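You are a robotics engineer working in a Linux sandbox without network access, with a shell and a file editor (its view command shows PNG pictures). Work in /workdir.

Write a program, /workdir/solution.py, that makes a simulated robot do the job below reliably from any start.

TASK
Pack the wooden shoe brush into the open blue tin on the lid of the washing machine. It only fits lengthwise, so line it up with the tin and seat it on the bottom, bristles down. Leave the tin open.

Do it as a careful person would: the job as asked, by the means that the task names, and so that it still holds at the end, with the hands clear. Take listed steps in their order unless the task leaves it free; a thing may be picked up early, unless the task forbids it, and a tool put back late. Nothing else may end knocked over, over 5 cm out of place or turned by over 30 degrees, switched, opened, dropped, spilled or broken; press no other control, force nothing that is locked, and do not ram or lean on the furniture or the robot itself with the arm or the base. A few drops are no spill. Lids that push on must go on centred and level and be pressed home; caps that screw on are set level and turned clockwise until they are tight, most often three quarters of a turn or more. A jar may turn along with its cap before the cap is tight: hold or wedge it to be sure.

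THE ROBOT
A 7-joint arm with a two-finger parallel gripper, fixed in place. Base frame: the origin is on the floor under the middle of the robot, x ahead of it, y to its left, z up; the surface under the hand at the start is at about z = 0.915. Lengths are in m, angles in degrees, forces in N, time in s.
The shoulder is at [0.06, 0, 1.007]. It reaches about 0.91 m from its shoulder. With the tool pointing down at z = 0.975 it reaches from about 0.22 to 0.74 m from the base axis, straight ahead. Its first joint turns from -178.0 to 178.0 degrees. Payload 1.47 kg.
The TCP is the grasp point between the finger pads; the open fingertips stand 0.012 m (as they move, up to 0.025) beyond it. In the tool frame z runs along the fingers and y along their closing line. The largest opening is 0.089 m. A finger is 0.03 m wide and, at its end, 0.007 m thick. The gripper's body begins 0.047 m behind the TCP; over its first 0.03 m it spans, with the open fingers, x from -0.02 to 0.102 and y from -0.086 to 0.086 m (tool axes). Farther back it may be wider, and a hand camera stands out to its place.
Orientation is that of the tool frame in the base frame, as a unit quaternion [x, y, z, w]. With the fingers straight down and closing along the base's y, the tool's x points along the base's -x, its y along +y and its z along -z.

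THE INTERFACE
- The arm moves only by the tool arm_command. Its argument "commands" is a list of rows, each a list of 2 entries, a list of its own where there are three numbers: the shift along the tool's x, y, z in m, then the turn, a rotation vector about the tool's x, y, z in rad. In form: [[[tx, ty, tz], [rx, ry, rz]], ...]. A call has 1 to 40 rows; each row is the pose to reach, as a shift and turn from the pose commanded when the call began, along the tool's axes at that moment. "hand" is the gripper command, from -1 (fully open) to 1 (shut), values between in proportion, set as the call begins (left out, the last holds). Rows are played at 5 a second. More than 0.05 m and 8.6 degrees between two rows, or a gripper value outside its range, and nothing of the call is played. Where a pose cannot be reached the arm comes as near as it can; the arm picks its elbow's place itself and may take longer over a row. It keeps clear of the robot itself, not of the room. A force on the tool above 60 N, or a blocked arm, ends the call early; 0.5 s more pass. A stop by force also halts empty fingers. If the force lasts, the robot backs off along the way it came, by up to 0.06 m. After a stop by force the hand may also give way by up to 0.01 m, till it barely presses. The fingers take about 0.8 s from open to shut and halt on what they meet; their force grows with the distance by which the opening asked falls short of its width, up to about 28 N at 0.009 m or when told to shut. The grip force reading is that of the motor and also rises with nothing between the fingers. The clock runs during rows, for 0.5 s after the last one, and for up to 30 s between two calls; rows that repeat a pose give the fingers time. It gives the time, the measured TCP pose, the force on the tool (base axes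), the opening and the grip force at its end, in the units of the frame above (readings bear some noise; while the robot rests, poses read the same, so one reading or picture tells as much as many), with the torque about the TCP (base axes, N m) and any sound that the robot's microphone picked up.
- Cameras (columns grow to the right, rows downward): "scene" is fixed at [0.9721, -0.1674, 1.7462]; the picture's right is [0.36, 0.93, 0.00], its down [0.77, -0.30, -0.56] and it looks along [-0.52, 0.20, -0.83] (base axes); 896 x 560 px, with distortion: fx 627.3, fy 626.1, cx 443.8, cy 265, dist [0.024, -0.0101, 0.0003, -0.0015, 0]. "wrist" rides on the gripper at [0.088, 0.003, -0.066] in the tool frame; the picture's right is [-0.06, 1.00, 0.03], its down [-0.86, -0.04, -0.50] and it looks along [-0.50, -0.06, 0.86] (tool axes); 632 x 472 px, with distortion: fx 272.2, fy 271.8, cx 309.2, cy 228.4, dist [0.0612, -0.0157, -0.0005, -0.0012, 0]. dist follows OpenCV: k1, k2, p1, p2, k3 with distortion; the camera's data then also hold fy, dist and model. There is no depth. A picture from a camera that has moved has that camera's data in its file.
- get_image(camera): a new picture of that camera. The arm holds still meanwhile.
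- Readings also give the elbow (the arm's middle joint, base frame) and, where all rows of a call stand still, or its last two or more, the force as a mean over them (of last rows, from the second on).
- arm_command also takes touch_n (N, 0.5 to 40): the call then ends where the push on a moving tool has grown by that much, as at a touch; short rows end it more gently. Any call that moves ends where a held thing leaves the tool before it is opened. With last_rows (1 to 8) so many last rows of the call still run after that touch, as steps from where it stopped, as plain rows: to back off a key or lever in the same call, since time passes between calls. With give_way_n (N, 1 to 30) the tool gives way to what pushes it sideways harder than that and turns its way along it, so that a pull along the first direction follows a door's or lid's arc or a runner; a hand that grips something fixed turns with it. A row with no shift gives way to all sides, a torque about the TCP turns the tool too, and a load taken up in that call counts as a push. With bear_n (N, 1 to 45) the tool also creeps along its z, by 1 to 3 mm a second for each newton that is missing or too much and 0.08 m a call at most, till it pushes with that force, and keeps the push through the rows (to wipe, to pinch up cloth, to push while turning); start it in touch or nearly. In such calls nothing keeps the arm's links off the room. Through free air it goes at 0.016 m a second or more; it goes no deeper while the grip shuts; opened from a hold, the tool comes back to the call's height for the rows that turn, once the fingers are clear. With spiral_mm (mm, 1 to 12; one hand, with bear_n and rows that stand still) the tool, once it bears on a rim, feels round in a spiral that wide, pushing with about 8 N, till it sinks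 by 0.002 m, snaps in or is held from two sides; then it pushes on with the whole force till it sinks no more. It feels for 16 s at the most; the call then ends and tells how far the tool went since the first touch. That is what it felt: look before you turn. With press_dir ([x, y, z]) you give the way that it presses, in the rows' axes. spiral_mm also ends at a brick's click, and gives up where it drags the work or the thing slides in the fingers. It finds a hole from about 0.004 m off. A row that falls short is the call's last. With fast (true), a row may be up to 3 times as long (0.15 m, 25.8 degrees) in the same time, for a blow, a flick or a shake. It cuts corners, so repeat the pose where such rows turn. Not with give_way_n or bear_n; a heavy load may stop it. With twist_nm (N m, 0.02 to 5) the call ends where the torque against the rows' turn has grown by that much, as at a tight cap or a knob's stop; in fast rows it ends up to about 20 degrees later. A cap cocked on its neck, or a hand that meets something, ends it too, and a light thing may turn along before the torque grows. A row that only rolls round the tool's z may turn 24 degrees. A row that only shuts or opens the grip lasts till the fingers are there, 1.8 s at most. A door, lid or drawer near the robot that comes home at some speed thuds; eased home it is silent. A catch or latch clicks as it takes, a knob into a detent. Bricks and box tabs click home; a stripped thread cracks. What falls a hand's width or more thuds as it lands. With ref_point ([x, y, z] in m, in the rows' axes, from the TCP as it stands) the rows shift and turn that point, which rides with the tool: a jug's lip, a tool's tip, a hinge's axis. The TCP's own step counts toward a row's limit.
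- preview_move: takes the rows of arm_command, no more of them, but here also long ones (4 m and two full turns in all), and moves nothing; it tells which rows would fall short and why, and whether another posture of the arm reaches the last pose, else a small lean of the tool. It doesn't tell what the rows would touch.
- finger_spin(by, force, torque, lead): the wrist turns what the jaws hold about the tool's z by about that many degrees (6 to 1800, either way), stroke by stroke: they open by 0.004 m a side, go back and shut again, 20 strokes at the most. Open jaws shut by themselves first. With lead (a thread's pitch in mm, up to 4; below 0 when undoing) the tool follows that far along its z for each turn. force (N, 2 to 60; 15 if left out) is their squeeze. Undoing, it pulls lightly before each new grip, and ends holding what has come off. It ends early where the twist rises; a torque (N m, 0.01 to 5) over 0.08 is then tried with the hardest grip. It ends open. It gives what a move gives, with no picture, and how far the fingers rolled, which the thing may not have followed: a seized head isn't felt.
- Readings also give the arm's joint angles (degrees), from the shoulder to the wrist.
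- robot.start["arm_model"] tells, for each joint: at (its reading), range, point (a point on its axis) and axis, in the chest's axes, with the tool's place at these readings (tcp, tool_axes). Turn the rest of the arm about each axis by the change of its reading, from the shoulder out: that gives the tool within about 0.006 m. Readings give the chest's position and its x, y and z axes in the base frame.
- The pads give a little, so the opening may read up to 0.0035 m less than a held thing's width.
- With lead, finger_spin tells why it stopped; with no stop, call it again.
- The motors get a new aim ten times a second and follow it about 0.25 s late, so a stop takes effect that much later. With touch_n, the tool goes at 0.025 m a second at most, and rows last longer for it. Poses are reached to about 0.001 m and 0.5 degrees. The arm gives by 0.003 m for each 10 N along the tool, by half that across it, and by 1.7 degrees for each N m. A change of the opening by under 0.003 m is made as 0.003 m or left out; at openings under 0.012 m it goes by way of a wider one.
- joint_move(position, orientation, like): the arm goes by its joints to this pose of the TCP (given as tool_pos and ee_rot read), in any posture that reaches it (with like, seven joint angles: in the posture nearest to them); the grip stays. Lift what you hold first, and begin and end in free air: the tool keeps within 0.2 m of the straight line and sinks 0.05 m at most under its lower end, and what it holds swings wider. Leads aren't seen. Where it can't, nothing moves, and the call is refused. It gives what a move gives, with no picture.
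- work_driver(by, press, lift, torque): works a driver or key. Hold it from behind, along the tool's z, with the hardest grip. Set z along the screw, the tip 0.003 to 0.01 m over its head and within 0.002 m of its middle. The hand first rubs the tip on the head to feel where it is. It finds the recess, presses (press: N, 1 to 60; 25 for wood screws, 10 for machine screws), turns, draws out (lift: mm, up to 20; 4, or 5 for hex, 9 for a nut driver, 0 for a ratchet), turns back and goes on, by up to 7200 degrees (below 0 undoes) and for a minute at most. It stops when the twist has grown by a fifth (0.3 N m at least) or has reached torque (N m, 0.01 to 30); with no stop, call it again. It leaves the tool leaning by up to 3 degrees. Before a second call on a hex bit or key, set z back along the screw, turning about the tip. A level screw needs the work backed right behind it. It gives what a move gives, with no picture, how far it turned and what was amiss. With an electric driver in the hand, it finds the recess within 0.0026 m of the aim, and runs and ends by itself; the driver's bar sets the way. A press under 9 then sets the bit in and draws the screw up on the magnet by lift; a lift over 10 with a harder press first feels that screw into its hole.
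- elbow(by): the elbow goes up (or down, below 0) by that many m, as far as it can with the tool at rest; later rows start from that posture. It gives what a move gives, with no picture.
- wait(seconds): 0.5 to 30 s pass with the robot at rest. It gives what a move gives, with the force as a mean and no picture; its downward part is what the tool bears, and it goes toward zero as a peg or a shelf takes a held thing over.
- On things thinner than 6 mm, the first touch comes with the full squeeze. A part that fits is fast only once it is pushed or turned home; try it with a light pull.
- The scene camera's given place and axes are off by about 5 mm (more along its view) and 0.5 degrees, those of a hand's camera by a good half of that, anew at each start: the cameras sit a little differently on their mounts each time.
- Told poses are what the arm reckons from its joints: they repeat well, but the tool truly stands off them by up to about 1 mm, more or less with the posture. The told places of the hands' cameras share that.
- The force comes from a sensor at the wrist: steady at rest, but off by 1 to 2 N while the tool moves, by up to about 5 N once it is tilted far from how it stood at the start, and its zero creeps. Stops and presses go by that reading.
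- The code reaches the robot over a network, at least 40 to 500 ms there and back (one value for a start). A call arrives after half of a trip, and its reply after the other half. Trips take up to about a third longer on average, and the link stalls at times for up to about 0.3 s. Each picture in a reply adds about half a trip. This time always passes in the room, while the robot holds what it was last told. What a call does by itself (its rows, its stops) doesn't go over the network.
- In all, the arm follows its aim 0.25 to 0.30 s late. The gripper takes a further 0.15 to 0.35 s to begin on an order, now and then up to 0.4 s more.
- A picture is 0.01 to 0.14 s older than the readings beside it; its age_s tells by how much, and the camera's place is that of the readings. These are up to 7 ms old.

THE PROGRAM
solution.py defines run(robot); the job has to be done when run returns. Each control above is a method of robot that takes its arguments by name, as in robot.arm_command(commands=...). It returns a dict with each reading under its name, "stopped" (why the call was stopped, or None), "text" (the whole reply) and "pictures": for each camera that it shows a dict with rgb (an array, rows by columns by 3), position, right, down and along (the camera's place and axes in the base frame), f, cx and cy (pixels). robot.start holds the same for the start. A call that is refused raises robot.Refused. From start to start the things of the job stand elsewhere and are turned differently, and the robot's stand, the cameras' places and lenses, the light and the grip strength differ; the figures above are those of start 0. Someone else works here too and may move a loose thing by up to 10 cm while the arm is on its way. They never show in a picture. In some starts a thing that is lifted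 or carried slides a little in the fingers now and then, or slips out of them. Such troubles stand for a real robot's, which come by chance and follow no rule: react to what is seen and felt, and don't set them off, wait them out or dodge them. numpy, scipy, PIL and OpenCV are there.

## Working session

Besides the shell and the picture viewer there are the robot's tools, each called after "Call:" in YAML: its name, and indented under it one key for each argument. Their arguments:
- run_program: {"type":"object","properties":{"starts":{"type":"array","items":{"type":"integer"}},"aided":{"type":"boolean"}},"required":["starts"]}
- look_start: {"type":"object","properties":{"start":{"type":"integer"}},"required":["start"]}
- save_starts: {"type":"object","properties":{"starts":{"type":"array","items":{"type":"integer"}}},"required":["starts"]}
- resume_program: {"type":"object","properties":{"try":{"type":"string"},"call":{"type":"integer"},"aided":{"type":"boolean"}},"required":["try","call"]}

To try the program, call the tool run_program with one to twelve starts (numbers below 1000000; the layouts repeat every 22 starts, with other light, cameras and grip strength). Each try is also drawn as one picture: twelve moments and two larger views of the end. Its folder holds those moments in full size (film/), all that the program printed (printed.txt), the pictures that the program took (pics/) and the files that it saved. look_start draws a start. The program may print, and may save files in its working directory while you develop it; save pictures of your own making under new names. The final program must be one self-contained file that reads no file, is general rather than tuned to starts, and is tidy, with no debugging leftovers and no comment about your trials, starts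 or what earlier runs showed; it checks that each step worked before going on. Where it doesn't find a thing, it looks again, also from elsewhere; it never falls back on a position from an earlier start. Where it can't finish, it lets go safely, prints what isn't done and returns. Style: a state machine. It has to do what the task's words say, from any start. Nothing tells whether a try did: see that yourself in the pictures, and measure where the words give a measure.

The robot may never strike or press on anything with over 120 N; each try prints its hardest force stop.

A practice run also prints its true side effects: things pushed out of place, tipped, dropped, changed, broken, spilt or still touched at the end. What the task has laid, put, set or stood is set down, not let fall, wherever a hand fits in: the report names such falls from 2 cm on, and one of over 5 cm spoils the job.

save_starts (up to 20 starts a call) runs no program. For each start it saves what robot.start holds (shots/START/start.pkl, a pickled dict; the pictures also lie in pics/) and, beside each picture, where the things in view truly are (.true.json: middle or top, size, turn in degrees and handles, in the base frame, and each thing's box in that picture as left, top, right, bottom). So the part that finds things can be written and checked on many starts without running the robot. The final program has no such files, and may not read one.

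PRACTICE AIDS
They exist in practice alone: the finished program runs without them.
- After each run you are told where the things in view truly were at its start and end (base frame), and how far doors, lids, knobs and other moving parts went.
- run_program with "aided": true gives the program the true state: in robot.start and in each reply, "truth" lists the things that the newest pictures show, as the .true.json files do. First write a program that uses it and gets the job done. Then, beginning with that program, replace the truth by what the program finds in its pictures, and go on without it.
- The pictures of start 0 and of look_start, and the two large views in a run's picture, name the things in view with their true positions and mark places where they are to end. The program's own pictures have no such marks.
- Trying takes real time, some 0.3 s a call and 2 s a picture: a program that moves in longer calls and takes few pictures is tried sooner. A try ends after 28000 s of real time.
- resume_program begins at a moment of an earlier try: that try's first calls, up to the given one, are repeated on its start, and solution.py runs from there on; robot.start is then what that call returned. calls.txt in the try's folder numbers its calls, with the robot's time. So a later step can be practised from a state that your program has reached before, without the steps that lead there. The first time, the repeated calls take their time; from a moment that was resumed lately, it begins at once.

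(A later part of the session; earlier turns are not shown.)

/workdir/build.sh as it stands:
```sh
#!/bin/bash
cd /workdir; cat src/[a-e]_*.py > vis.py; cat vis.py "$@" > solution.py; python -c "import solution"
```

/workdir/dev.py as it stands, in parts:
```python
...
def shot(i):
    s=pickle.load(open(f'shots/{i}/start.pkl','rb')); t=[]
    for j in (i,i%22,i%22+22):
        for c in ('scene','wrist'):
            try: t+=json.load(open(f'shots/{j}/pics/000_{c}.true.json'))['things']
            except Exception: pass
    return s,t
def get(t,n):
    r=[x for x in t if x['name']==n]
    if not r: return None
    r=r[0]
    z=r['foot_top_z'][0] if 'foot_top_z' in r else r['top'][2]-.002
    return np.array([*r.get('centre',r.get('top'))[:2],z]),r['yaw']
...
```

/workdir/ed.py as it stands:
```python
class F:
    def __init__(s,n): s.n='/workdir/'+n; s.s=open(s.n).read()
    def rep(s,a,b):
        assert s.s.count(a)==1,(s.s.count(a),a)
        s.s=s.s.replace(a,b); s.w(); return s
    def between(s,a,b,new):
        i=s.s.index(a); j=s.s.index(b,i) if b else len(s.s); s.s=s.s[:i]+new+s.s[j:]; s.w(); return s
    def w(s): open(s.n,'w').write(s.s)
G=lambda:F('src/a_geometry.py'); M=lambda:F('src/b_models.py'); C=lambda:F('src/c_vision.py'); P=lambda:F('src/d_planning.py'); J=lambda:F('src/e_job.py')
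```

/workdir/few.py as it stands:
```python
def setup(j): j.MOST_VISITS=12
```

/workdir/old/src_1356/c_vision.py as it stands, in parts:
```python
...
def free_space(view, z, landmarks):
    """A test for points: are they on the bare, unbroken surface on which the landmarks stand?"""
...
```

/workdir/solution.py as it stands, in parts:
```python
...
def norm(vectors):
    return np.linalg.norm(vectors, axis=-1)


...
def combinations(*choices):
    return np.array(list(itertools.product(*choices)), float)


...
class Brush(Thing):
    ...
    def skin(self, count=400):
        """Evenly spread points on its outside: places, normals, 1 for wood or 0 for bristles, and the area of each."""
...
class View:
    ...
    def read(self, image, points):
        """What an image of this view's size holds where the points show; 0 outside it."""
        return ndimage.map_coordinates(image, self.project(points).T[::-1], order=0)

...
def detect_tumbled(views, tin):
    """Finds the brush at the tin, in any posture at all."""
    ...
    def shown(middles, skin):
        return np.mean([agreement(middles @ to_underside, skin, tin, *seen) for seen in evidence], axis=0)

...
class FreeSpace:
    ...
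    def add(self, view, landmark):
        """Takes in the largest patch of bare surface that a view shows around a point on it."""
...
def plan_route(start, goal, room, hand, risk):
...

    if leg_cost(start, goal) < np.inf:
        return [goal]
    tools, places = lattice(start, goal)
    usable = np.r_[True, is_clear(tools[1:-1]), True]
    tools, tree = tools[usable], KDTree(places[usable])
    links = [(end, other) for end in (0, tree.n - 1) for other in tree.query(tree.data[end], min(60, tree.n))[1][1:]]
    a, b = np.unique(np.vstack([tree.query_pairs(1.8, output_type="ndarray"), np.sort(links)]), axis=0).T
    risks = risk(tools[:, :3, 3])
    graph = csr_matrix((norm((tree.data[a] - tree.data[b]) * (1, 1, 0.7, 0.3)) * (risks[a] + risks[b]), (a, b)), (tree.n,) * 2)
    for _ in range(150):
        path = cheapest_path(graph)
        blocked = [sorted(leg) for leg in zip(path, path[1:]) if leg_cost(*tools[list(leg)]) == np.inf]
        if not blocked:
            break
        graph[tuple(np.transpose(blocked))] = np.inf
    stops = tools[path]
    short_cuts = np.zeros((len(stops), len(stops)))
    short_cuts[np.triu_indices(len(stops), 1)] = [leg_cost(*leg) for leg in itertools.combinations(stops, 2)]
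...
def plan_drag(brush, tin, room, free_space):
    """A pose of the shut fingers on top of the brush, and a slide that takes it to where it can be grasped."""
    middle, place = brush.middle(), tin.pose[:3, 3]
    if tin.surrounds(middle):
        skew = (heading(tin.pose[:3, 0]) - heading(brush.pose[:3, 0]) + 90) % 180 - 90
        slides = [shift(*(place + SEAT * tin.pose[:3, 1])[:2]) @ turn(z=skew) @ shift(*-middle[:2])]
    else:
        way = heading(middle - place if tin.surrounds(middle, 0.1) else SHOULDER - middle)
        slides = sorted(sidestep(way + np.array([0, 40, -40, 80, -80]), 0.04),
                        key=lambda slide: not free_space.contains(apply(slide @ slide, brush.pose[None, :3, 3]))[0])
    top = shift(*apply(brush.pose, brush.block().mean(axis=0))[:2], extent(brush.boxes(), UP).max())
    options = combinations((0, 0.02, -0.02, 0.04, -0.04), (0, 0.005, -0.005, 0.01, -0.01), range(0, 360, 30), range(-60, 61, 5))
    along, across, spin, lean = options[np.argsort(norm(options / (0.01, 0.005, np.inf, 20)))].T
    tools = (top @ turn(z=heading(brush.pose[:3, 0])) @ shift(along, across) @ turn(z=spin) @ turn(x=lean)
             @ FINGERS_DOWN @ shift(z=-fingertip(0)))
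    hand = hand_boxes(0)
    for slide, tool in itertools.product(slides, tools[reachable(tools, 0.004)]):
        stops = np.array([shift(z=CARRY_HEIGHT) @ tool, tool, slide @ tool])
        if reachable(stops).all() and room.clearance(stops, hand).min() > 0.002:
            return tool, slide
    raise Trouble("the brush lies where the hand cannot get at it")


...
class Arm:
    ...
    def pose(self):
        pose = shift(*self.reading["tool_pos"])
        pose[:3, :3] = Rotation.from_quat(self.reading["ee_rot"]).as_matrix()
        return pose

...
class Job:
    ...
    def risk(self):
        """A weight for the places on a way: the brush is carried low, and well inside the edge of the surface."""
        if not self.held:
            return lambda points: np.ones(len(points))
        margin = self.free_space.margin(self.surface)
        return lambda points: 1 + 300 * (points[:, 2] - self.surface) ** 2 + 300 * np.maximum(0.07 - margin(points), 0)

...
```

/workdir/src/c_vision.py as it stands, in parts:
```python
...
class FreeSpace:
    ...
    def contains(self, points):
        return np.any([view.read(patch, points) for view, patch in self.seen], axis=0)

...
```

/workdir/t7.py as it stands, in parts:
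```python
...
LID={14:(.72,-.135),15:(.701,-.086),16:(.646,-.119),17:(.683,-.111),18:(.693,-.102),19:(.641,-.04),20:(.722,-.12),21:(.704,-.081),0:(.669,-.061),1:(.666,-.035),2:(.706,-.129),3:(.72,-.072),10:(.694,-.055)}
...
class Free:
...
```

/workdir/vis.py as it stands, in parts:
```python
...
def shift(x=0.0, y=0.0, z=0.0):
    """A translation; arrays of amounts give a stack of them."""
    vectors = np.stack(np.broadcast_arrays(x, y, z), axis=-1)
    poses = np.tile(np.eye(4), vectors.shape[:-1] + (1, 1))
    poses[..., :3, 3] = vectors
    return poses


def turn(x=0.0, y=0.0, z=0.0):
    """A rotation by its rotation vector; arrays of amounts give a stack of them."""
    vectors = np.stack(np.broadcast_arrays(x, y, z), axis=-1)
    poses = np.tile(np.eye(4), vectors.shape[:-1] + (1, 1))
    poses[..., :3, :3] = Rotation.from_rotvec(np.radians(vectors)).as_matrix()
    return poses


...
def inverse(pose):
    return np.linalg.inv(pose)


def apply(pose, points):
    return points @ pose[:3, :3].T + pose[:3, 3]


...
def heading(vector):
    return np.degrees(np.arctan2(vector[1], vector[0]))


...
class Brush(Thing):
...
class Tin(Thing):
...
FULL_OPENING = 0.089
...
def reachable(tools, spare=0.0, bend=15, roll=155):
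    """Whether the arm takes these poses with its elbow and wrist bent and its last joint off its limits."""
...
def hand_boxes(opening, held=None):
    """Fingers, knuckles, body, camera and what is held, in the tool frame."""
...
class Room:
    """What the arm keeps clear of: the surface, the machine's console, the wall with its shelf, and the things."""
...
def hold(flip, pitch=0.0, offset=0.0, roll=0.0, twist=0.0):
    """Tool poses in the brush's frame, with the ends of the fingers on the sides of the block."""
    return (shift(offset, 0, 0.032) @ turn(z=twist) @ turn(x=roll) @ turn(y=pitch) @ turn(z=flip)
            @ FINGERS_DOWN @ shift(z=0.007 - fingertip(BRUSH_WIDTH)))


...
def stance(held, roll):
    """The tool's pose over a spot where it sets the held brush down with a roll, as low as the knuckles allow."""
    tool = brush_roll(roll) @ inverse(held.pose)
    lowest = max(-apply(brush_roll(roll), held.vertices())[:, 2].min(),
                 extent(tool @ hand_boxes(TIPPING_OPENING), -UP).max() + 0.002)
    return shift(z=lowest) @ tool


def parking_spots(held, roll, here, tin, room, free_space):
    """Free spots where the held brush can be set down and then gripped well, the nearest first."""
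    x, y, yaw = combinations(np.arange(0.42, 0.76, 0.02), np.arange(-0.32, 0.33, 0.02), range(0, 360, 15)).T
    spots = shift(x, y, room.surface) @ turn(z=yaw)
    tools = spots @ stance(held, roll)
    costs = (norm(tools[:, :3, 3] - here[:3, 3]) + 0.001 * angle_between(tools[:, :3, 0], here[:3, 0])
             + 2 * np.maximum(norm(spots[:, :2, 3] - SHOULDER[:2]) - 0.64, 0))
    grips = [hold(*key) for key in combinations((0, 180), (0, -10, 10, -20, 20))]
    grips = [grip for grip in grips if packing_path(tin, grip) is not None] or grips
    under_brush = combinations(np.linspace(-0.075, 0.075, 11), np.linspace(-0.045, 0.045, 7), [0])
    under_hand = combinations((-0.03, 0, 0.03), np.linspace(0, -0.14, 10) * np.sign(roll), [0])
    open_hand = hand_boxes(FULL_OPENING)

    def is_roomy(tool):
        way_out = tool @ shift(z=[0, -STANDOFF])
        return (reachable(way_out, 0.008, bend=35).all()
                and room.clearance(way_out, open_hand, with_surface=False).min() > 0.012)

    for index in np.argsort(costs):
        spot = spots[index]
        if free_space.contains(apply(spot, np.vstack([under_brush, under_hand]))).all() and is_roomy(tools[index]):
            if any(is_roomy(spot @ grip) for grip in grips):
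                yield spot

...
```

```bash
cd /workdir && cat src/c_vision.py
```

```text
# ---------------------------------------------------------------- vision

HALF = np.s_[::2, ::2]


class View:
    """An undistorted, white-balanced picture with its camera and colour masks."""

    def __init__(self, picture, offset=(0.0, 0.0, 0.0)):
        self.position = np.asarray(picture["position"], float) + offset
        axes = np.array([picture["right"], picture["down"], picture["along"]], float).T
        self.axes = Rotation.from_matrix(axes).as_matrix()
        self.focal = np.array([picture["f"], picture.get("fy", picture["f"])])
        self.centre = np.array([picture["cx"], picture["cy"]])
        raw = np.asarray(picture["rgb"], np.float32)
        matrix = np.array([[self.focal[0], 0, self.centre[0]], [0, self.focal[1], self.centre[1]], [0, 0, 1]])
        maps = cv2.initUndistortRectifyMap(matrix, np.asarray(picture.get("dist", np.zeros(5)), float), None,
                                           matrix, raw.shape[1::-1], cv2.CV_32FC1)
        self.valid = cv2.remap(np.ones(raw.shape[:2], np.float32), *maps, cv2.INTER_LINEAR) > 0.99
        rgb = cv2.remap(raw, *maps, cv2.INTER_LINEAR, borderMode=cv2.BORDER_REPLICATE)
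        unclipped = rgb[rgb.max(axis=2) < 250]
        lightness = unclipped.min(axis=1)
        self.rgb = rgb / np.maximum(np.median(unclipped[lightness >= np.percentile(lightness, 70)], axis=0), 1)
        smooth = cv2.GaussianBlur(self.rgb, (0, 0), 1.0)
        red, green, blue = cv2.split(smooth)
        is_wood = (red - blue > 0.15 * (red + blue) + 0.02) & (green - blue > 0.25 * (red - blue)) & (red > 0.16)
        is_blue = blue - red > 0.2 * (red + blue) + 0.025
        is_dark = (smooth.max(axis=2) < 0.25) & ~is_wood & ~is_blue
        masks = {"wood": is_wood, "blue": is_blue, "dark": is_dark, "wood or dark": is_wood | is_dark,
                 "bare": ~(is_wood | is_blue | is_dark)}
        self.masks = {name: mask & self.valid for name, mask in masks.items()}

    def without(self, boxes):
        """This view with what the boxes hide, and the shade beside them, left out."""
        hidden = np.zeros(self.valid.shape, np.uint8)
        for matrix in boxes:
            pixels = self.project(apply(matrix, corners((-1, -1, -1), (1, 1, 1))))
            cv2.fillConvexPoly(hidden, cv2.convexHull(pixels.astype(np.int32)), 1)
        view = copy.copy(self)
        view.valid = self.valid & (cv2.dilate(hidden, np.ones((11, 11), np.uint8)) == 0)
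        view.masks = {name: mask & view.valid for name, mask in self.masks.items()}
        return view

    def project(self, points):
        local = (points - self.position) @ self.axes
        return local[:, :2] / np.maximum(local[:, 2:], 0.005) * self.focal + self.centre

    def read(self, image, points):
        """What an image of this view's size holds where the points show; 0 outside it."""
        return ndimage.map_coordinates(image, self.project(points).T[::-1], order=0)

    def point_at(self, pixel, z):
        """Where the ray through a pixel meets the height z."""
        ray = self.axes @ np.append((pixel - self.centre) / self.focal, 1.0)
        return self.position + ray * (z - self.position[2]) / min(ray[2], -0.05)


def sample(image, pixels):
    pixels = np.clip(pixels, -10, 5000).astype(np.float32)
    return cv2.remap(image.astype(np.float32), pixels[..., 0], pixels[..., 1], cv2.INTER_LINEAR)


def adjusted(thing, changes):
    """The thing with its pose (in its own axes) and its measures changed by these amounts."""
    changes = dict(changes)
    move = [changes.pop(name, 0.0) for name in ("x", "y", "z", "roll", "pitch", "yaw")]
    return replace(thing, pose=thing.pose @ shift(*move[:3]) @ turn(*move[3:]),
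                   **{name: getattr(thing, name) + change for name, change in changes.items()})


def outline(thing, view):
    """Points on the thing's outline in a view: weights over its vertices, pixels and outward normals."""
    parts = thing.parts()
    vertices = np.vstack(parts)
    projected = view.project(apply(thing.pose, vertices)).astype(np.float32)
    starts = np.cumsum([0] + [len(part) for part in parts])
    hulls = [a + cv2.convexHull(projected[a:b], returnPoints=False).ravel() for a, b in zip(starts, starts[1:])]
    weights, normals = [], []
    for hull in hulls:
        following = np.roll(hull, -1)
        sides = projected[following] - projected[hull]
        run = np.append(0, np.cumsum(norm(sides)))
        at = np.arange(1.0, run[-1], max(3.0, run[-1] / 400))
        side = np.searchsorted(run, at) - 1
        share = (at - run[side]) / (run[side + 1] - run[side])
        weight = np.zeros((len(at), len(vertices)))
        weight[np.arange(len(at)), hull[side]] = 1 - share
        weight[np.arange(len(at)), following[side]] = share
        points = apply(thing.pose, weight @ vertices)
        pixels = view.project(points)
        keep = thing.sharp(weight @ vertices) & view.read(view.valid, points)
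        for other in hulls:
            if other is not hull:
                keep &= np.array([cv2.pointPolygonTest(projected[other], tuple(p), True) < -1 for p in pixels], bool)
        weights.append(weight[keep])
        normals.append(unit(sides[side][keep][:, ::-1] * (1, -1)))
    weights = np.vstack(weights)
    return weights, view.project(apply(thing.pose, weights @ vertices)), np.vstack(normals)


def edge_offsets(view, colour, pixels, normals, reach):
    """How far along each normal the colour ends, to a fraction of a pixel; NaN where it doesn't."""
    if not len(pixels):
        return np.zeros(0)
    steps = np.arange(-reach - 2.5, reach + 3.0)
    inside = sample(view.masks[colour], pixels[:, None] + steps[:, None] * normals[:, None]) > 0.5
    ends = inside[:, :-3] & inside[:, 1:-2] & ~inside[:, 2:-1] & ~inside[:, 3:]
    places = np.where(ends, steps[1:-2] + 0.5, 1e3)
    offsets = places[np.arange(len(pixels)), np.abs(places).argmin(axis=1)]
    found = ends.any(axis=1)
    across = np.linspace(-3, 3, 25)
    for _ in range(2):
        spots = pixels[:, None] + (offsets[:, None] + across)[..., None] * normals[:, None]
        profile = sample(view.rgb, spots)
        outer = profile[:, -3:].mean(axis=1, keepdims=True)
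        contrast = profile[:, :3].mean(axis=1, keepdims=True) - outer
        strength = (contrast ** 2).sum(axis=2)
        cover = np.clip(2 * ((profile - outer) * contrast).sum(axis=2) / (strength + 1e-9) - 0.5, 0, 1)
        offsets = offsets + (cover.mean(axis=1) - 0.5) * 6.25
    found &= (strength[:, 0] > 0.15 ** 2) & (sample(view.valid, spots).min(axis=1) > 0.99)
    return np.where(found, offsets, np.nan)


def refine(thing, views, spread, reaches):
    """Fits the thing's outline to the edges in the views. spread says what may change, and about how much.

    Returns the fitted thing and the share of its outline that lies on edges.
    """
    names, scales = list(spread), np.array(list(spread.values()))
    changes = np.zeros(len(names))

    def changed(values):
        return adjusted(thing, zip(names, values * scales))

    def residuals(values, matches, tolerance):
        trial = changed(values)
        vertices = apply(trial.pose, np.vstack(trial.parts()))
        errors = np.concatenate([((view.project(weights @ vertices) - edges) * normals).sum(axis=1)
                                 for view, weights, edges, normals in matches])
        robust = tolerance * np.sign(errors) * np.sqrt(np.log1p((errors / tolerance) ** 2))
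        return np.append(0.5 * robust, values)

    for reach in reaches:
        matches = []
        for view in views:
            weights, pixels, normals = outline(changed(changes), view)
            offsets = edge_offsets(view, thing.colour, pixels, normals, reach)
            seen = np.isfinite(offsets)
            matches.append((view, weights[seen], (pixels + offsets[:, None] * normals)[seen], normals[seen]))
        changes = least_squares(residuals, changes, args=(matches, reach / 4), method="lm",
                                xtol=1e-3, ftol=1e-4).x
    fitted = changed(changes)
    offsets = np.concatenate([edge_offsets(view, thing.colour, *outline(fitted, view)[1:], 3) for view in views])
    return fitted, np.count_nonzero(np.abs(offsets) < 1.5) / max(len(offsets), 30)


def silhouette(pose, part, view):
    """A convex part drawn at half the picture's size."""
    canvas = np.zeros(view.valid[HALF].shape, np.uint8)
    pixels = np.round(view.project(apply(pose, part)) * 4).astype(np.int32)
    return cv2.fillConvexPoly(canvas, cv2.convexHull(pixels), 1, shift=3).view(bool)


def centroid(half_size_mask):
    moments = cv2.moments(half_size_mask.view(np.uint8), True)
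    return 2 * np.array([moments["m10"], moments["m01"]]) / max(moments["m00"], 1)


def coverage(thing, view, blob=None):
    """How well the thing, drawn in its colours, and the patch that it lies on cover each other, from 0 to 1."""
    drawn = matched = False
    for part, colour in thing.layers(view.position):
        shape = silhouette(thing.pose, part, view) & view.valid[HALF]
        drawn, matched = drawn | shape, (matched & ~shape) | (view.masks[colour][HALF] & shape)
    if blob is None:
        blob = view.masks[thing.colour][HALF] & cv2.dilate(drawn.view(np.uint8), np.ones((13, 13), np.uint8)).view(bool)
    doubtful = drawn & ~matched & (view.masks["dark"][HALF] | view.masks["blue"][HALF])
    return np.count_nonzero(matched) / max(np.count_nonzero(drawn | blob) - 0.7 * np.count_nonzero(doubtful), 80)


def blobs(view, thing):
    """The patches of the thing's colour that may be the thing, at half the picture's size."""
    mask = ndimage.binary_opening(view.masks[thing.colour], np.ones((2, 2)))[HALF]
    labels, count = ndimage.label(ndimage.binary_dilation(mask, iterations=3 if thing.colour == "blue" else 1))
    sizes = ndimage.sum_labels(mask, labels, np.arange(1, count + 1))
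    span = norm(np.ptp(np.vstack(thing.parts()), axis=0))
    found = []
    for index in np.argsort(-sizes)[:12]:
        blob = ndimage.binary_fill_holes(ndimage.binary_closing(mask & (labels == index + 1), iterations=2))
        point = view.point_at(centroid(blob), thing.pose[2, 3] + 0.02)
        largest = (span * view.focal[0] / 2 / norm(point - view.position)) ** 2
        if 60 < sizes[index] < largest and 0.3 < point[0] < 1.05 and abs(point[1]) < 0.6:
            found.append(blob)
    return found[:4]


def centred(thing, view, blob):
    """The thing, slid at its height until it shows in the middle of the blob."""
    target = centroid(blob)
    point = apply(thing.pose, np.vstack(thing.parts()).mean(axis=0))
    goal = view.point_at(target, point[2])
    pose = shift(*goal - point) @ thing.pose
    for _ in range(2):
        drawn = np.any([silhouette(pose, part, view) for part in thing.parts()], axis=0)
        drawn &= blob | view.masks["bare"][HALF]
        if drawn.any():
            pose = shift(*goal - view.point_at(centroid(drawn), point[2])) @ pose
    return replace(thing, pose=pose)


def polished(thing, score):
    """The thing, slid and turned on the surface in ever smaller steps for as long as its score grows."""
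    for step in np.repeat((0.008, 0.004, 0.002), 3):
        moves = [move for way in (-step, step) for move in (shift(x=way), shift(y=way), turn(z=1000 * way))]
        thing = max([thing] + [replace(thing, pose=thing.pose @ move) for move in moves], key=score)
    return thing


def best_fit(guesses, views, spread, reaches=(14, 9, 5, 3, 3), least=0.36):
    """The best of the guesses once they are fitted to the views, or None if the views bear out none."""
    best, best_score = None, least
    for guess in guesses:
        thing, support = refine(guess, views, spread, reaches)
        score = support * max(coverage(thing, view) for view in views)
        if score > best_score:
            best, best_score = thing, score
    return best


def placements(thing, view):
    """For each patch of the thing's colour, the thing resting on the surface so that it covers the patch best."""
    for blob in blobs(view, thing):
        score = partial(coverage, view=view, blob=blob)
        turned = [centred(replace(thing, pose=turn(z=yaw) @ thing.pose), view, blob) for yaw in range(0, 360, 15)]
        yield max((polished(guess, score) for guess in sorted(turned, key=score)[-3:]), key=score)


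def stands_out(brush, view):
    """Whether the brush is set off from its surroundings, as a patch of the wooden floor is not."""
    distance = ndimage.distance_transform_edt(~silhouette(brush.pose, brush.vertices(), view))
    ring = (distance > 3) & (distance < 9) & view.valid[HALF]
    return np.count_nonzero(ring & view.masks["wood or dark"][HALF]) < 0.3 * np.count_nonzero(ring)


def is_gone(brush, view):
    """Whether the view shows bare surface where the brush should be."""
    shape = silhouette(brush.pose, brush.vertices(), view) & view.valid[HALF]
    return np.count_nonzero(shape & view.masks["bare"][HALF]) > 0.35 * np.count_nonzero(shape)


def detect_tin(view, surface):
    spread = dict(x=0.02, y=0.02, z=0.003, yaw=10, lid_angle=3)
    return best_fit(placements(Tin(shift(z=surface)), view), [view], spread, (8, 5, 3))


def detect_brush(view, surface):
    """Finds the brush where it lies free: on its bristles, on a side or on its back."""
    spread, guesses = dict(x=0.02, y=0.02, z=0.001, yaw=10, scale=0.005, taper=0.003), []
    for lying, least in ((0, 0.8), (90, 0.8), (180, 0.33)):
        guesses += [guess for guess in placements(Brush(shift(z=surface), lying), view) if stands_out(guess, view)]
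        brush = best_fit(guesses, [view], spread, (8, 5, 3), least)
        if brush:
            break
    return brush


def rewards(view, tin):
    """Two maps: how well each pixel bears out bristles, and wood. The room behind the surface bears out neither."""
    wood, dark = view.masks["wood"], view.masks["dark"]
    on_tin = view.valid & ~view.without(tin.pose @ [box((-0.055, -0.04, 0), (0.055, 0.04, tin.rim))]).valid
    beside_tin = ndimage.binary_dilation(wood | dark, iterations=2) & ~on_tin
    background = ndimage.binary_propagation(~view.valid, mask=beside_tin)
    warmth = cv2.GaussianBlur(view.rgb[..., 0] - view.rgb[..., 2], (0, 0), 1.5)  # the shade in the tin is bluish
    maps = [np.where(dark, np.where(on_tin, np.clip(0.1 + 50 * warmth, -1, 0.3), 0.8), -1),
            np.where(wood, 1, np.where(dark, np.clip(50 * warmth - 0.9, -1, 0.5), -1))]
    return np.array([cv2.GaussianBlur(np.minimum(values, ~background) * view.valid, (0, 0), 1.5) for values in maps])


def agreement(poses, skin, tin, view, reward):
    """How much of the brush, as a solid angle, would show in its right colours at each of these poses."""
    points, normals, is_wood, area = skin
    spots, facing = (vectors @ poses[:, :3, :3].transpose(0, 2, 1) for vectors in (points, normals))
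    spots += poses[:, None, :3, 3]
    toward_eye = np.einsum("ijk,ijk->ij", facing, view.position - spots)
    pose, point = np.nonzero(toward_eye > 0)
    spots = spots[pose, point]
    sizes = area * toward_eye[pose, point] / norm(view.position - spots) ** 3 * ~tin.hides(spots, view.position)
    column, row = np.clip(np.round(view.project(spots)), 0, np.subtract(view.valid.shape[::-1], 1)).astype(int).T
    return np.bincount(pose, sizes * reward[is_wood[point], row, column], len(poses))


def evolve(poses, score, steps, survivors):
    """Lets poses change at random and compete. Returns the survivors, the best first."""
    random, scores = np.random.default_rng(0), score(poses)
    for step in steps:
        moves = random.normal(0, step, (6, len(poses)))
        trials = poses @ shift(*moves[:3]) @ turn(*moves[3:] * [[3000], [1500], [1500]])
        trial_scores = score(trials)
        poses, scores = np.where((trial_scores > scores)[:, None, None], trials, poses), np.maximum(trial_scores, scores)
        keep = np.argsort(-scores)[:max(int(0.88 * len(scores)), survivors)]
        poses, scores = poses[keep], scores[keep]
    return poses


def detect_tumbled(views, tin):
    """Finds the brush at the tin, in any posture at all."""
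    brush, to_underside = Brush(np.eye(4)), shift(z=-0.02)
    evidence = [(view, rewards(view, tin)) for view in views]
    coarse, fine = brush.skin(300), brush.skin(2500)

    def shown(middles, skin):
        return np.mean([agreement(middles @ to_underside, skin, tin, *seen) for seen in evidence], axis=0)

    def score(middles, skin):
        """Of poses that look alike, the lowest that doesn't sink into the surface is the likeliest."""
        sunk = tin.pose[2, 3] - ((middles @ to_underside)[:, 2, :3] @ skin[0].T).min(axis=1) - (middles @ to_underside)[:, 2, 3]
        return shown(middles, skin) - 0.1 * middles[:, 2, 3] - 2 * np.maximum(sunk, 0)

    places = apply(tin.pose, combinations(*[np.arange(-0.15, 0.15, 0.005)] * 2, np.arange(0.02, 0.085, 0.008)))
    votes = sum(sample(cv2.blur(1.0 * (reward[1] > 0.1), (35, 35)), view.project(places)[None])[0].clip(0) ** 0.5
                for view, reward in evidence)
    middles = shift(*np.repeat(places[np.argsort(-votes)[:1000]], 4, axis=0).T)
    middles[:, :3, :3] = Rotation.random(len(middles), 0).as_matrix()
    middles = evolve(middles, partial(score, skin=coarse), np.geomspace(0.006, 0.0015, 80), 40)
    middles = evolve(middles, partial(score, skin=fine), np.geomspace(0.0015, 0.0002, 150), 4)
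    detect_tumbled.score = shown(middles[:1], fine)[0]
    return Brush(middles[0] @ to_underside).framings()[0] if shown(middles[:1], fine) > 0.007 else None


class FreeSpace:
    """Where the views have shown the bare, unbroken surface on which the things stand."""

    def __init__(self):
        self.seen = []

    def add(self, view, landmark):
        """Takes in the largest patch of bare surface that a view shows around a point on it."""
        lightness = np.log(cv2.GaussianBlur(view.rgb.mean(axis=2), (0, 0), 1.2) + 0.02)
        labels, _ = ndimage.label(np.abs(lightness - cv2.GaussianBlur(lightness, (0, 0), 3)) > 0.02, np.ones((3, 3)))
        edges = (labels > 0) & (np.bincount(labels.ravel())[labels] > 60)
        regions, _ = ndimage.label(ndimage.binary_opening(view.masks["bare"] & ~edges, iterations=5))
        around = landmark + combinations(np.linspace(-0.12, 0.12, 13), np.linspace(-0.12, 0.12, 13), [0])
        votes = np.bincount(view.read(regions, around), minlength=2)
        self.seen.append((view, regions == 1 + votes[1:].argmax()))

    def contains(self, points):
        return np.any([view.read(patch, points) for view, patch in self.seen], axis=0)

    def margin(self, surface):
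        """A function that tells how far points lie inside the edge of the surface."""
        grid = combinations(np.arange(0.3, 1.0, 0.01), np.arange(-0.5, 0.5, 0.01), [surface])
        sides = ConvexHull(grid[self.contains(grid), :2]).equations
        return lambda points: -(points[:, :2] @ sides[:, :2].T + sides[:, 2]).max(axis=1)
```

```bash
cd /workdir && cat > /tmp/e.py <<'EOF'
from ed import *
P().rep('''    open_hand = hand_boxes(FULL_OPENING)

    def is_roomy''','''    rolling = np.array([stance(held, share * roll) for share in np.linspace(0, 1, 7)])
    open_hand = hand_boxes(FULL_OPENING)

    def is_roomy''').rep('''        if free_space.contains(apply(spot, np.vstack([under_brush, under_hand]))).all() and is_roomy(tools[index]):
            if any(is_roomy(spot @ grip) for grip in grips):
                yield spot''','''        is_free = free_space.contains(apply(spot, np.vstack([under_brush, under_hand]))).all()
        if is_free and reachable(spot @ rolling, -0.05).all() and is_roomy(tools[index]):
            if any(is_roomy(spot @ grip) for grip in grips):
                yield spot''')
EOF
PYTHONPATH=.:$PYTHONPATH python /tmp/e.py && ./build.sh hook.py few.py && time python t10.py 9 1
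```

```text
Counter({'ok': 190, 'flat': 3, 'FAIL spot': 3, 'drag': 2})
FAIL spot  2/0 [0.74 0.05] 22 90 (0, -5, np.float64(0.0), 0, 0) op 0.089 StopIteration()
FAIL spot  2/1 [ 0.748 -0.053] 121 90 (180, 10, np.float64(-0.012), 0, 10) op 0.066 StopIteration()
FAIL spot  2/3 [ 0.833 -0.021] 51 90 (0, -20, np.float64(-0.012), -6, -10) op 0.089 StopIteration()
drag  4/5 [ 0.585 -0.043] 37 3.2s
drag 14/3 [ 0.769 -0.025] 101 4.5s
real	1m20.009s
user	2m20.631s
sys	0m13.440s
```

```bash
cd /workdir && cat t7.py | head -40; cat > /tmp/q.py <<'EOF'
from t7 import *
s,t=shot(2); pb,yb=get(t,'shoe brush'); z=pb[2]; p,y=get(t,'laces tin'); tin=Tin(shift(*p[:2],z)@turn(z=y)); F=Free(LID.get(2,(.7,-.08)),tin)
print(p,y,pb,LID.get(2))
room=Room(z,.9,[tin])
for flip in (0,180):
  for pitch in (-20,-10,0,10,20):
    for roll in (58,-58):
        held=Brush(inverse(hold(flip,pitch)),90)
        sp=list(parking_spots(held,roll,np.eye(4),tin,room,F))
        print(flip,pitch,roll,len(sp),[(s[:2,3].round(2).tolist(),round(heading(s[:3,0]))) for s in sp[:3]])
  break
EOF
PYTHONPATH=.:$PYTHONPATH python /tmp/q.py
```

```text
import vis as S, time, sys
from vis import *
from dev import *
from multiprocessing import Pool
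np.set_printoptions(precision=3,suppress=True,linewidth=200)
LID={14:(.72,-.135),15:(.701,-.086),16:(.646,-.119),17:(.683,-.111),18:(.693,-.102),19:(.641,-.04),20:(.722,-.12),21:(.704,-.081),0:(.669,-.061),1:(.666,-.035),2:(.706,-.129),3:(.72,-.072),10:(.694,-.055)}
import glob
for r in glob.glob('runs/0[01]*/views.pkl'):
    i=int(r.split('start')[1].split('/')[0])%22
    if i not in LID:
        try:
            for v in pickle.load(open(r,'rb'))[:6]:
                for t in v[4] or []:
                    if t['name']=='washer lid': LID[i]=tuple(t['centre'][:2])
        except Exception: pass
def desc(brush,tool):
    g=inverse(brush.pose)@tool@shift(z=fingertip(.042)-.007)@FINGERS_DOWN; flip=0
    if g[0,0]<0: g=g@turn(z=180); flip=180
    tw,ro,pi=Rotation.from_matrix(g[:3,:3]).as_euler('ZXY',degrees=True)
    return flip,round(pi),round(g[0,3],3),round(ro),round(tw)
class Free:
    def __init__(s,c,tin): s.c=c; s.tin=tin
    def margin(s,P): return (np.array([.26,.28])-np.abs(P[:,:2]-s.c)).min()
    def contains(s,P): return np.array([s.margin(P)>.005 and not np.any(np.all(np.abs(apply(inverse(s.tin.pose),P)[:,:2]-(0,.015))<(.075,.075),axis=1))])
ONE=lambda P:np.ones(len(P))
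def one(a):
    i,k=a; rng=np.random.default_rng(1000*i+k)
    s,t=shot(i); pb,yb=get(t,'shoe brush'); z=pb[2]; p,y=get(t,'laces tin'); tin=Tin(shift(*p[:2],z)@turn(z=y)); F=Free(LID.get(i,(.7,-.08)),tin)
    for _ in range(200):
        b=Brush(sidestep(rng.uniform(0,360),rng.uniform(.05,.1)*(k>0))@shift(*pb)@turn(z=yb+rng.uniform(-15,15)*(k>0)))
        if F.margin(apply(b.pose,b.vertices()))>-.005 and separation(b.boxes()[:,None],tin.boxes()).min()>.003 and not tin.surrounds(b.middle()): break
    con=max(.9,apply(b.pose,b.vertices())[:,0].max()+.02); j=Job.__new__(Job); j.surface=z; j.held=None
    room=Room(z,con,[tin,b]); t0=time.time(); o=f'{i:2d}/{k} {b.pose[:2,3]} {heading(b.pose[:3,0]):.0f} '; kind=''
    try:
        plan=plan_grasp(b,tin,room); here=j.lookout(b.pose[:2,3])
        if not plan:
            kind='drag'; tool,slide=plan_drag(b,tin,Room(z,con,[tin]),F); plan_route(here,shift(z=.035)@tool,room,hand_boxes(0),ONE); return kind,o+f'{time.time()-t0:.1f}s'
        fb,tool,op=plan; d=desc(fb,tool); o+=f'{fb.lying} {d} op {op} '
        kind='approach'; plan_route(here,tool@shift(z=-STANDOFF),room,hand_boxes(op),ONE)
        grip=hold(*d[:3]); held=Brush(inverse(grip),fb.lying); up=within_reach(shift(z=.035)@tool); room=Room(z,con,[tin]); path=packing_path(tin,grip)
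[ 0.63  -0.105  0.924] 176.0 [0.791 0.026 0.924] (0.706, -0.129)
0 -20 58 6 [([0.54, 0.1], 0), ([0.54, 0.08], -15), ([0.56, 0.08], -15)]
0 -20 -58 1 [([0.74, 0.0], 0)]
0 -10 58 2 [([0.54, 0.08], -15), ([0.56, 0.08], -15)]
0 -10 -58 1 [([0.74, 0.0], 0)]
0 0 58 1 [([0.6, -0.28], -75)]
0 0 -58 1 [([0.68, 0.04], 60)]
0 10 58 5 [([0.6, -0.28], -90), ([0.6, -0.3], -90), ([0.62, -0.28], -90)]
0 10 -58 7 [([0.6, 0.06], 75), ([0.62, 0.06], 75), ([0.68, 0.04], 60)]
0 20 58 4 [([0.6, -0.28], -105), ([0.6, -0.3], -105), ([0.62, -0.28], -105)]
0 20 -58 22 [([0.6, 0.04], 75), ([0.6, 0.06], 75), ([0.62, 0.04], 75)]
```

```bash
cd /workdir && cat > /tmp/e.py <<'EOF'
from ed import *
C().rep('''    detect_tumbled.score = shown(middles[:1], fine)[0]
''','').rep('''        sunk = tin.pose[2, 3] - ((middles @ to_underside)[:, 2, :3] @ skin[0].T).min(axis=1) - (middles @ to_underside)[:, 2, 3]
''','''        poses = middles @ to_underside
        sunk = tin.pose[2, 3] - (poses[:, 2, :3] @ skin[0].T).min(axis=1) - poses[:, 2, 3]
''').rep('''        poses, scores = np.where((trial_scores > scores)[:, None, None], trials, poses), np.maximum(trial_scores, scores)
''','''        poses = np.where((trial_scores > scores)[:, None, None], trials, poses)
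        scores = np.maximum(trial_scores, scores)
''')
P().rep('''    risks = risk(tools[:, :3, 3])
    graph = csr_matrix((norm((tree.data[a] - tree.data[b]) * (1, 1, 0.7, 0.3)) * (risks[a] + risks[b]), (a, b)), (tree.n,) * 2)
''','''    lengths, risks = norm((tree.data[a] - tree.data[b]) * (1, 1, 0.7, 0.3)), risk(tools[:, :3, 3])
    graph = csr_matrix((lengths * (risks[a] + risks[b]), (a, b)), (tree.n, tree.n))
''').rep('''    options = combinations((0, 0.02, -0.02, 0.04, -0.04), (0, 0.005, -0.005, 0.01, -0.01), range(0, 360, 30), range(-60, 61, 5))
''','''    options = combinations((0, 0.02, -0.02, 0.04, -0.04), (0, 0.005, -0.005, 0.01, -0.01),
                           range(0, 360, 30), range(-60, 61, 5))
''')
EOF
PYTHONPATH=.:$PYTHONPATH python /tmp/e.py && ./build.sh && awk 'length>120{print FILENAME": "FNR": "length}' solution.py; python -m pyflakes solution.py 2>&1 | head; python - <<'EOF'
import ast,re
src=open('/workdir/solution.py').read()
t=ast.parse(src)
names=set()
for n in ast.walk(t):
    if isinstance(n,(ast.FunctionDef,ast.ClassDef)): names.add(n.name)
    if isinstance(n,(ast.Import,ast.ImportFrom)):
        for a in n.names: names.add(a.asname or a.name)
    if isinstance(n,ast.Name) and isinstance(n.ctx,ast.Store): names.add(n.id)
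    if isinstance(n,ast.arg): names.add(n.arg)
for n in sorted(names):
    if len(re.findall(r'\b'+re.escape(n)+r'\b',src))<2: print('unused',n)
EOF
```

```text
python3.13: No module named pyflakes
```

```bash
cd /workdir && ./build.sh hook.py
```

```text
(no output)
```

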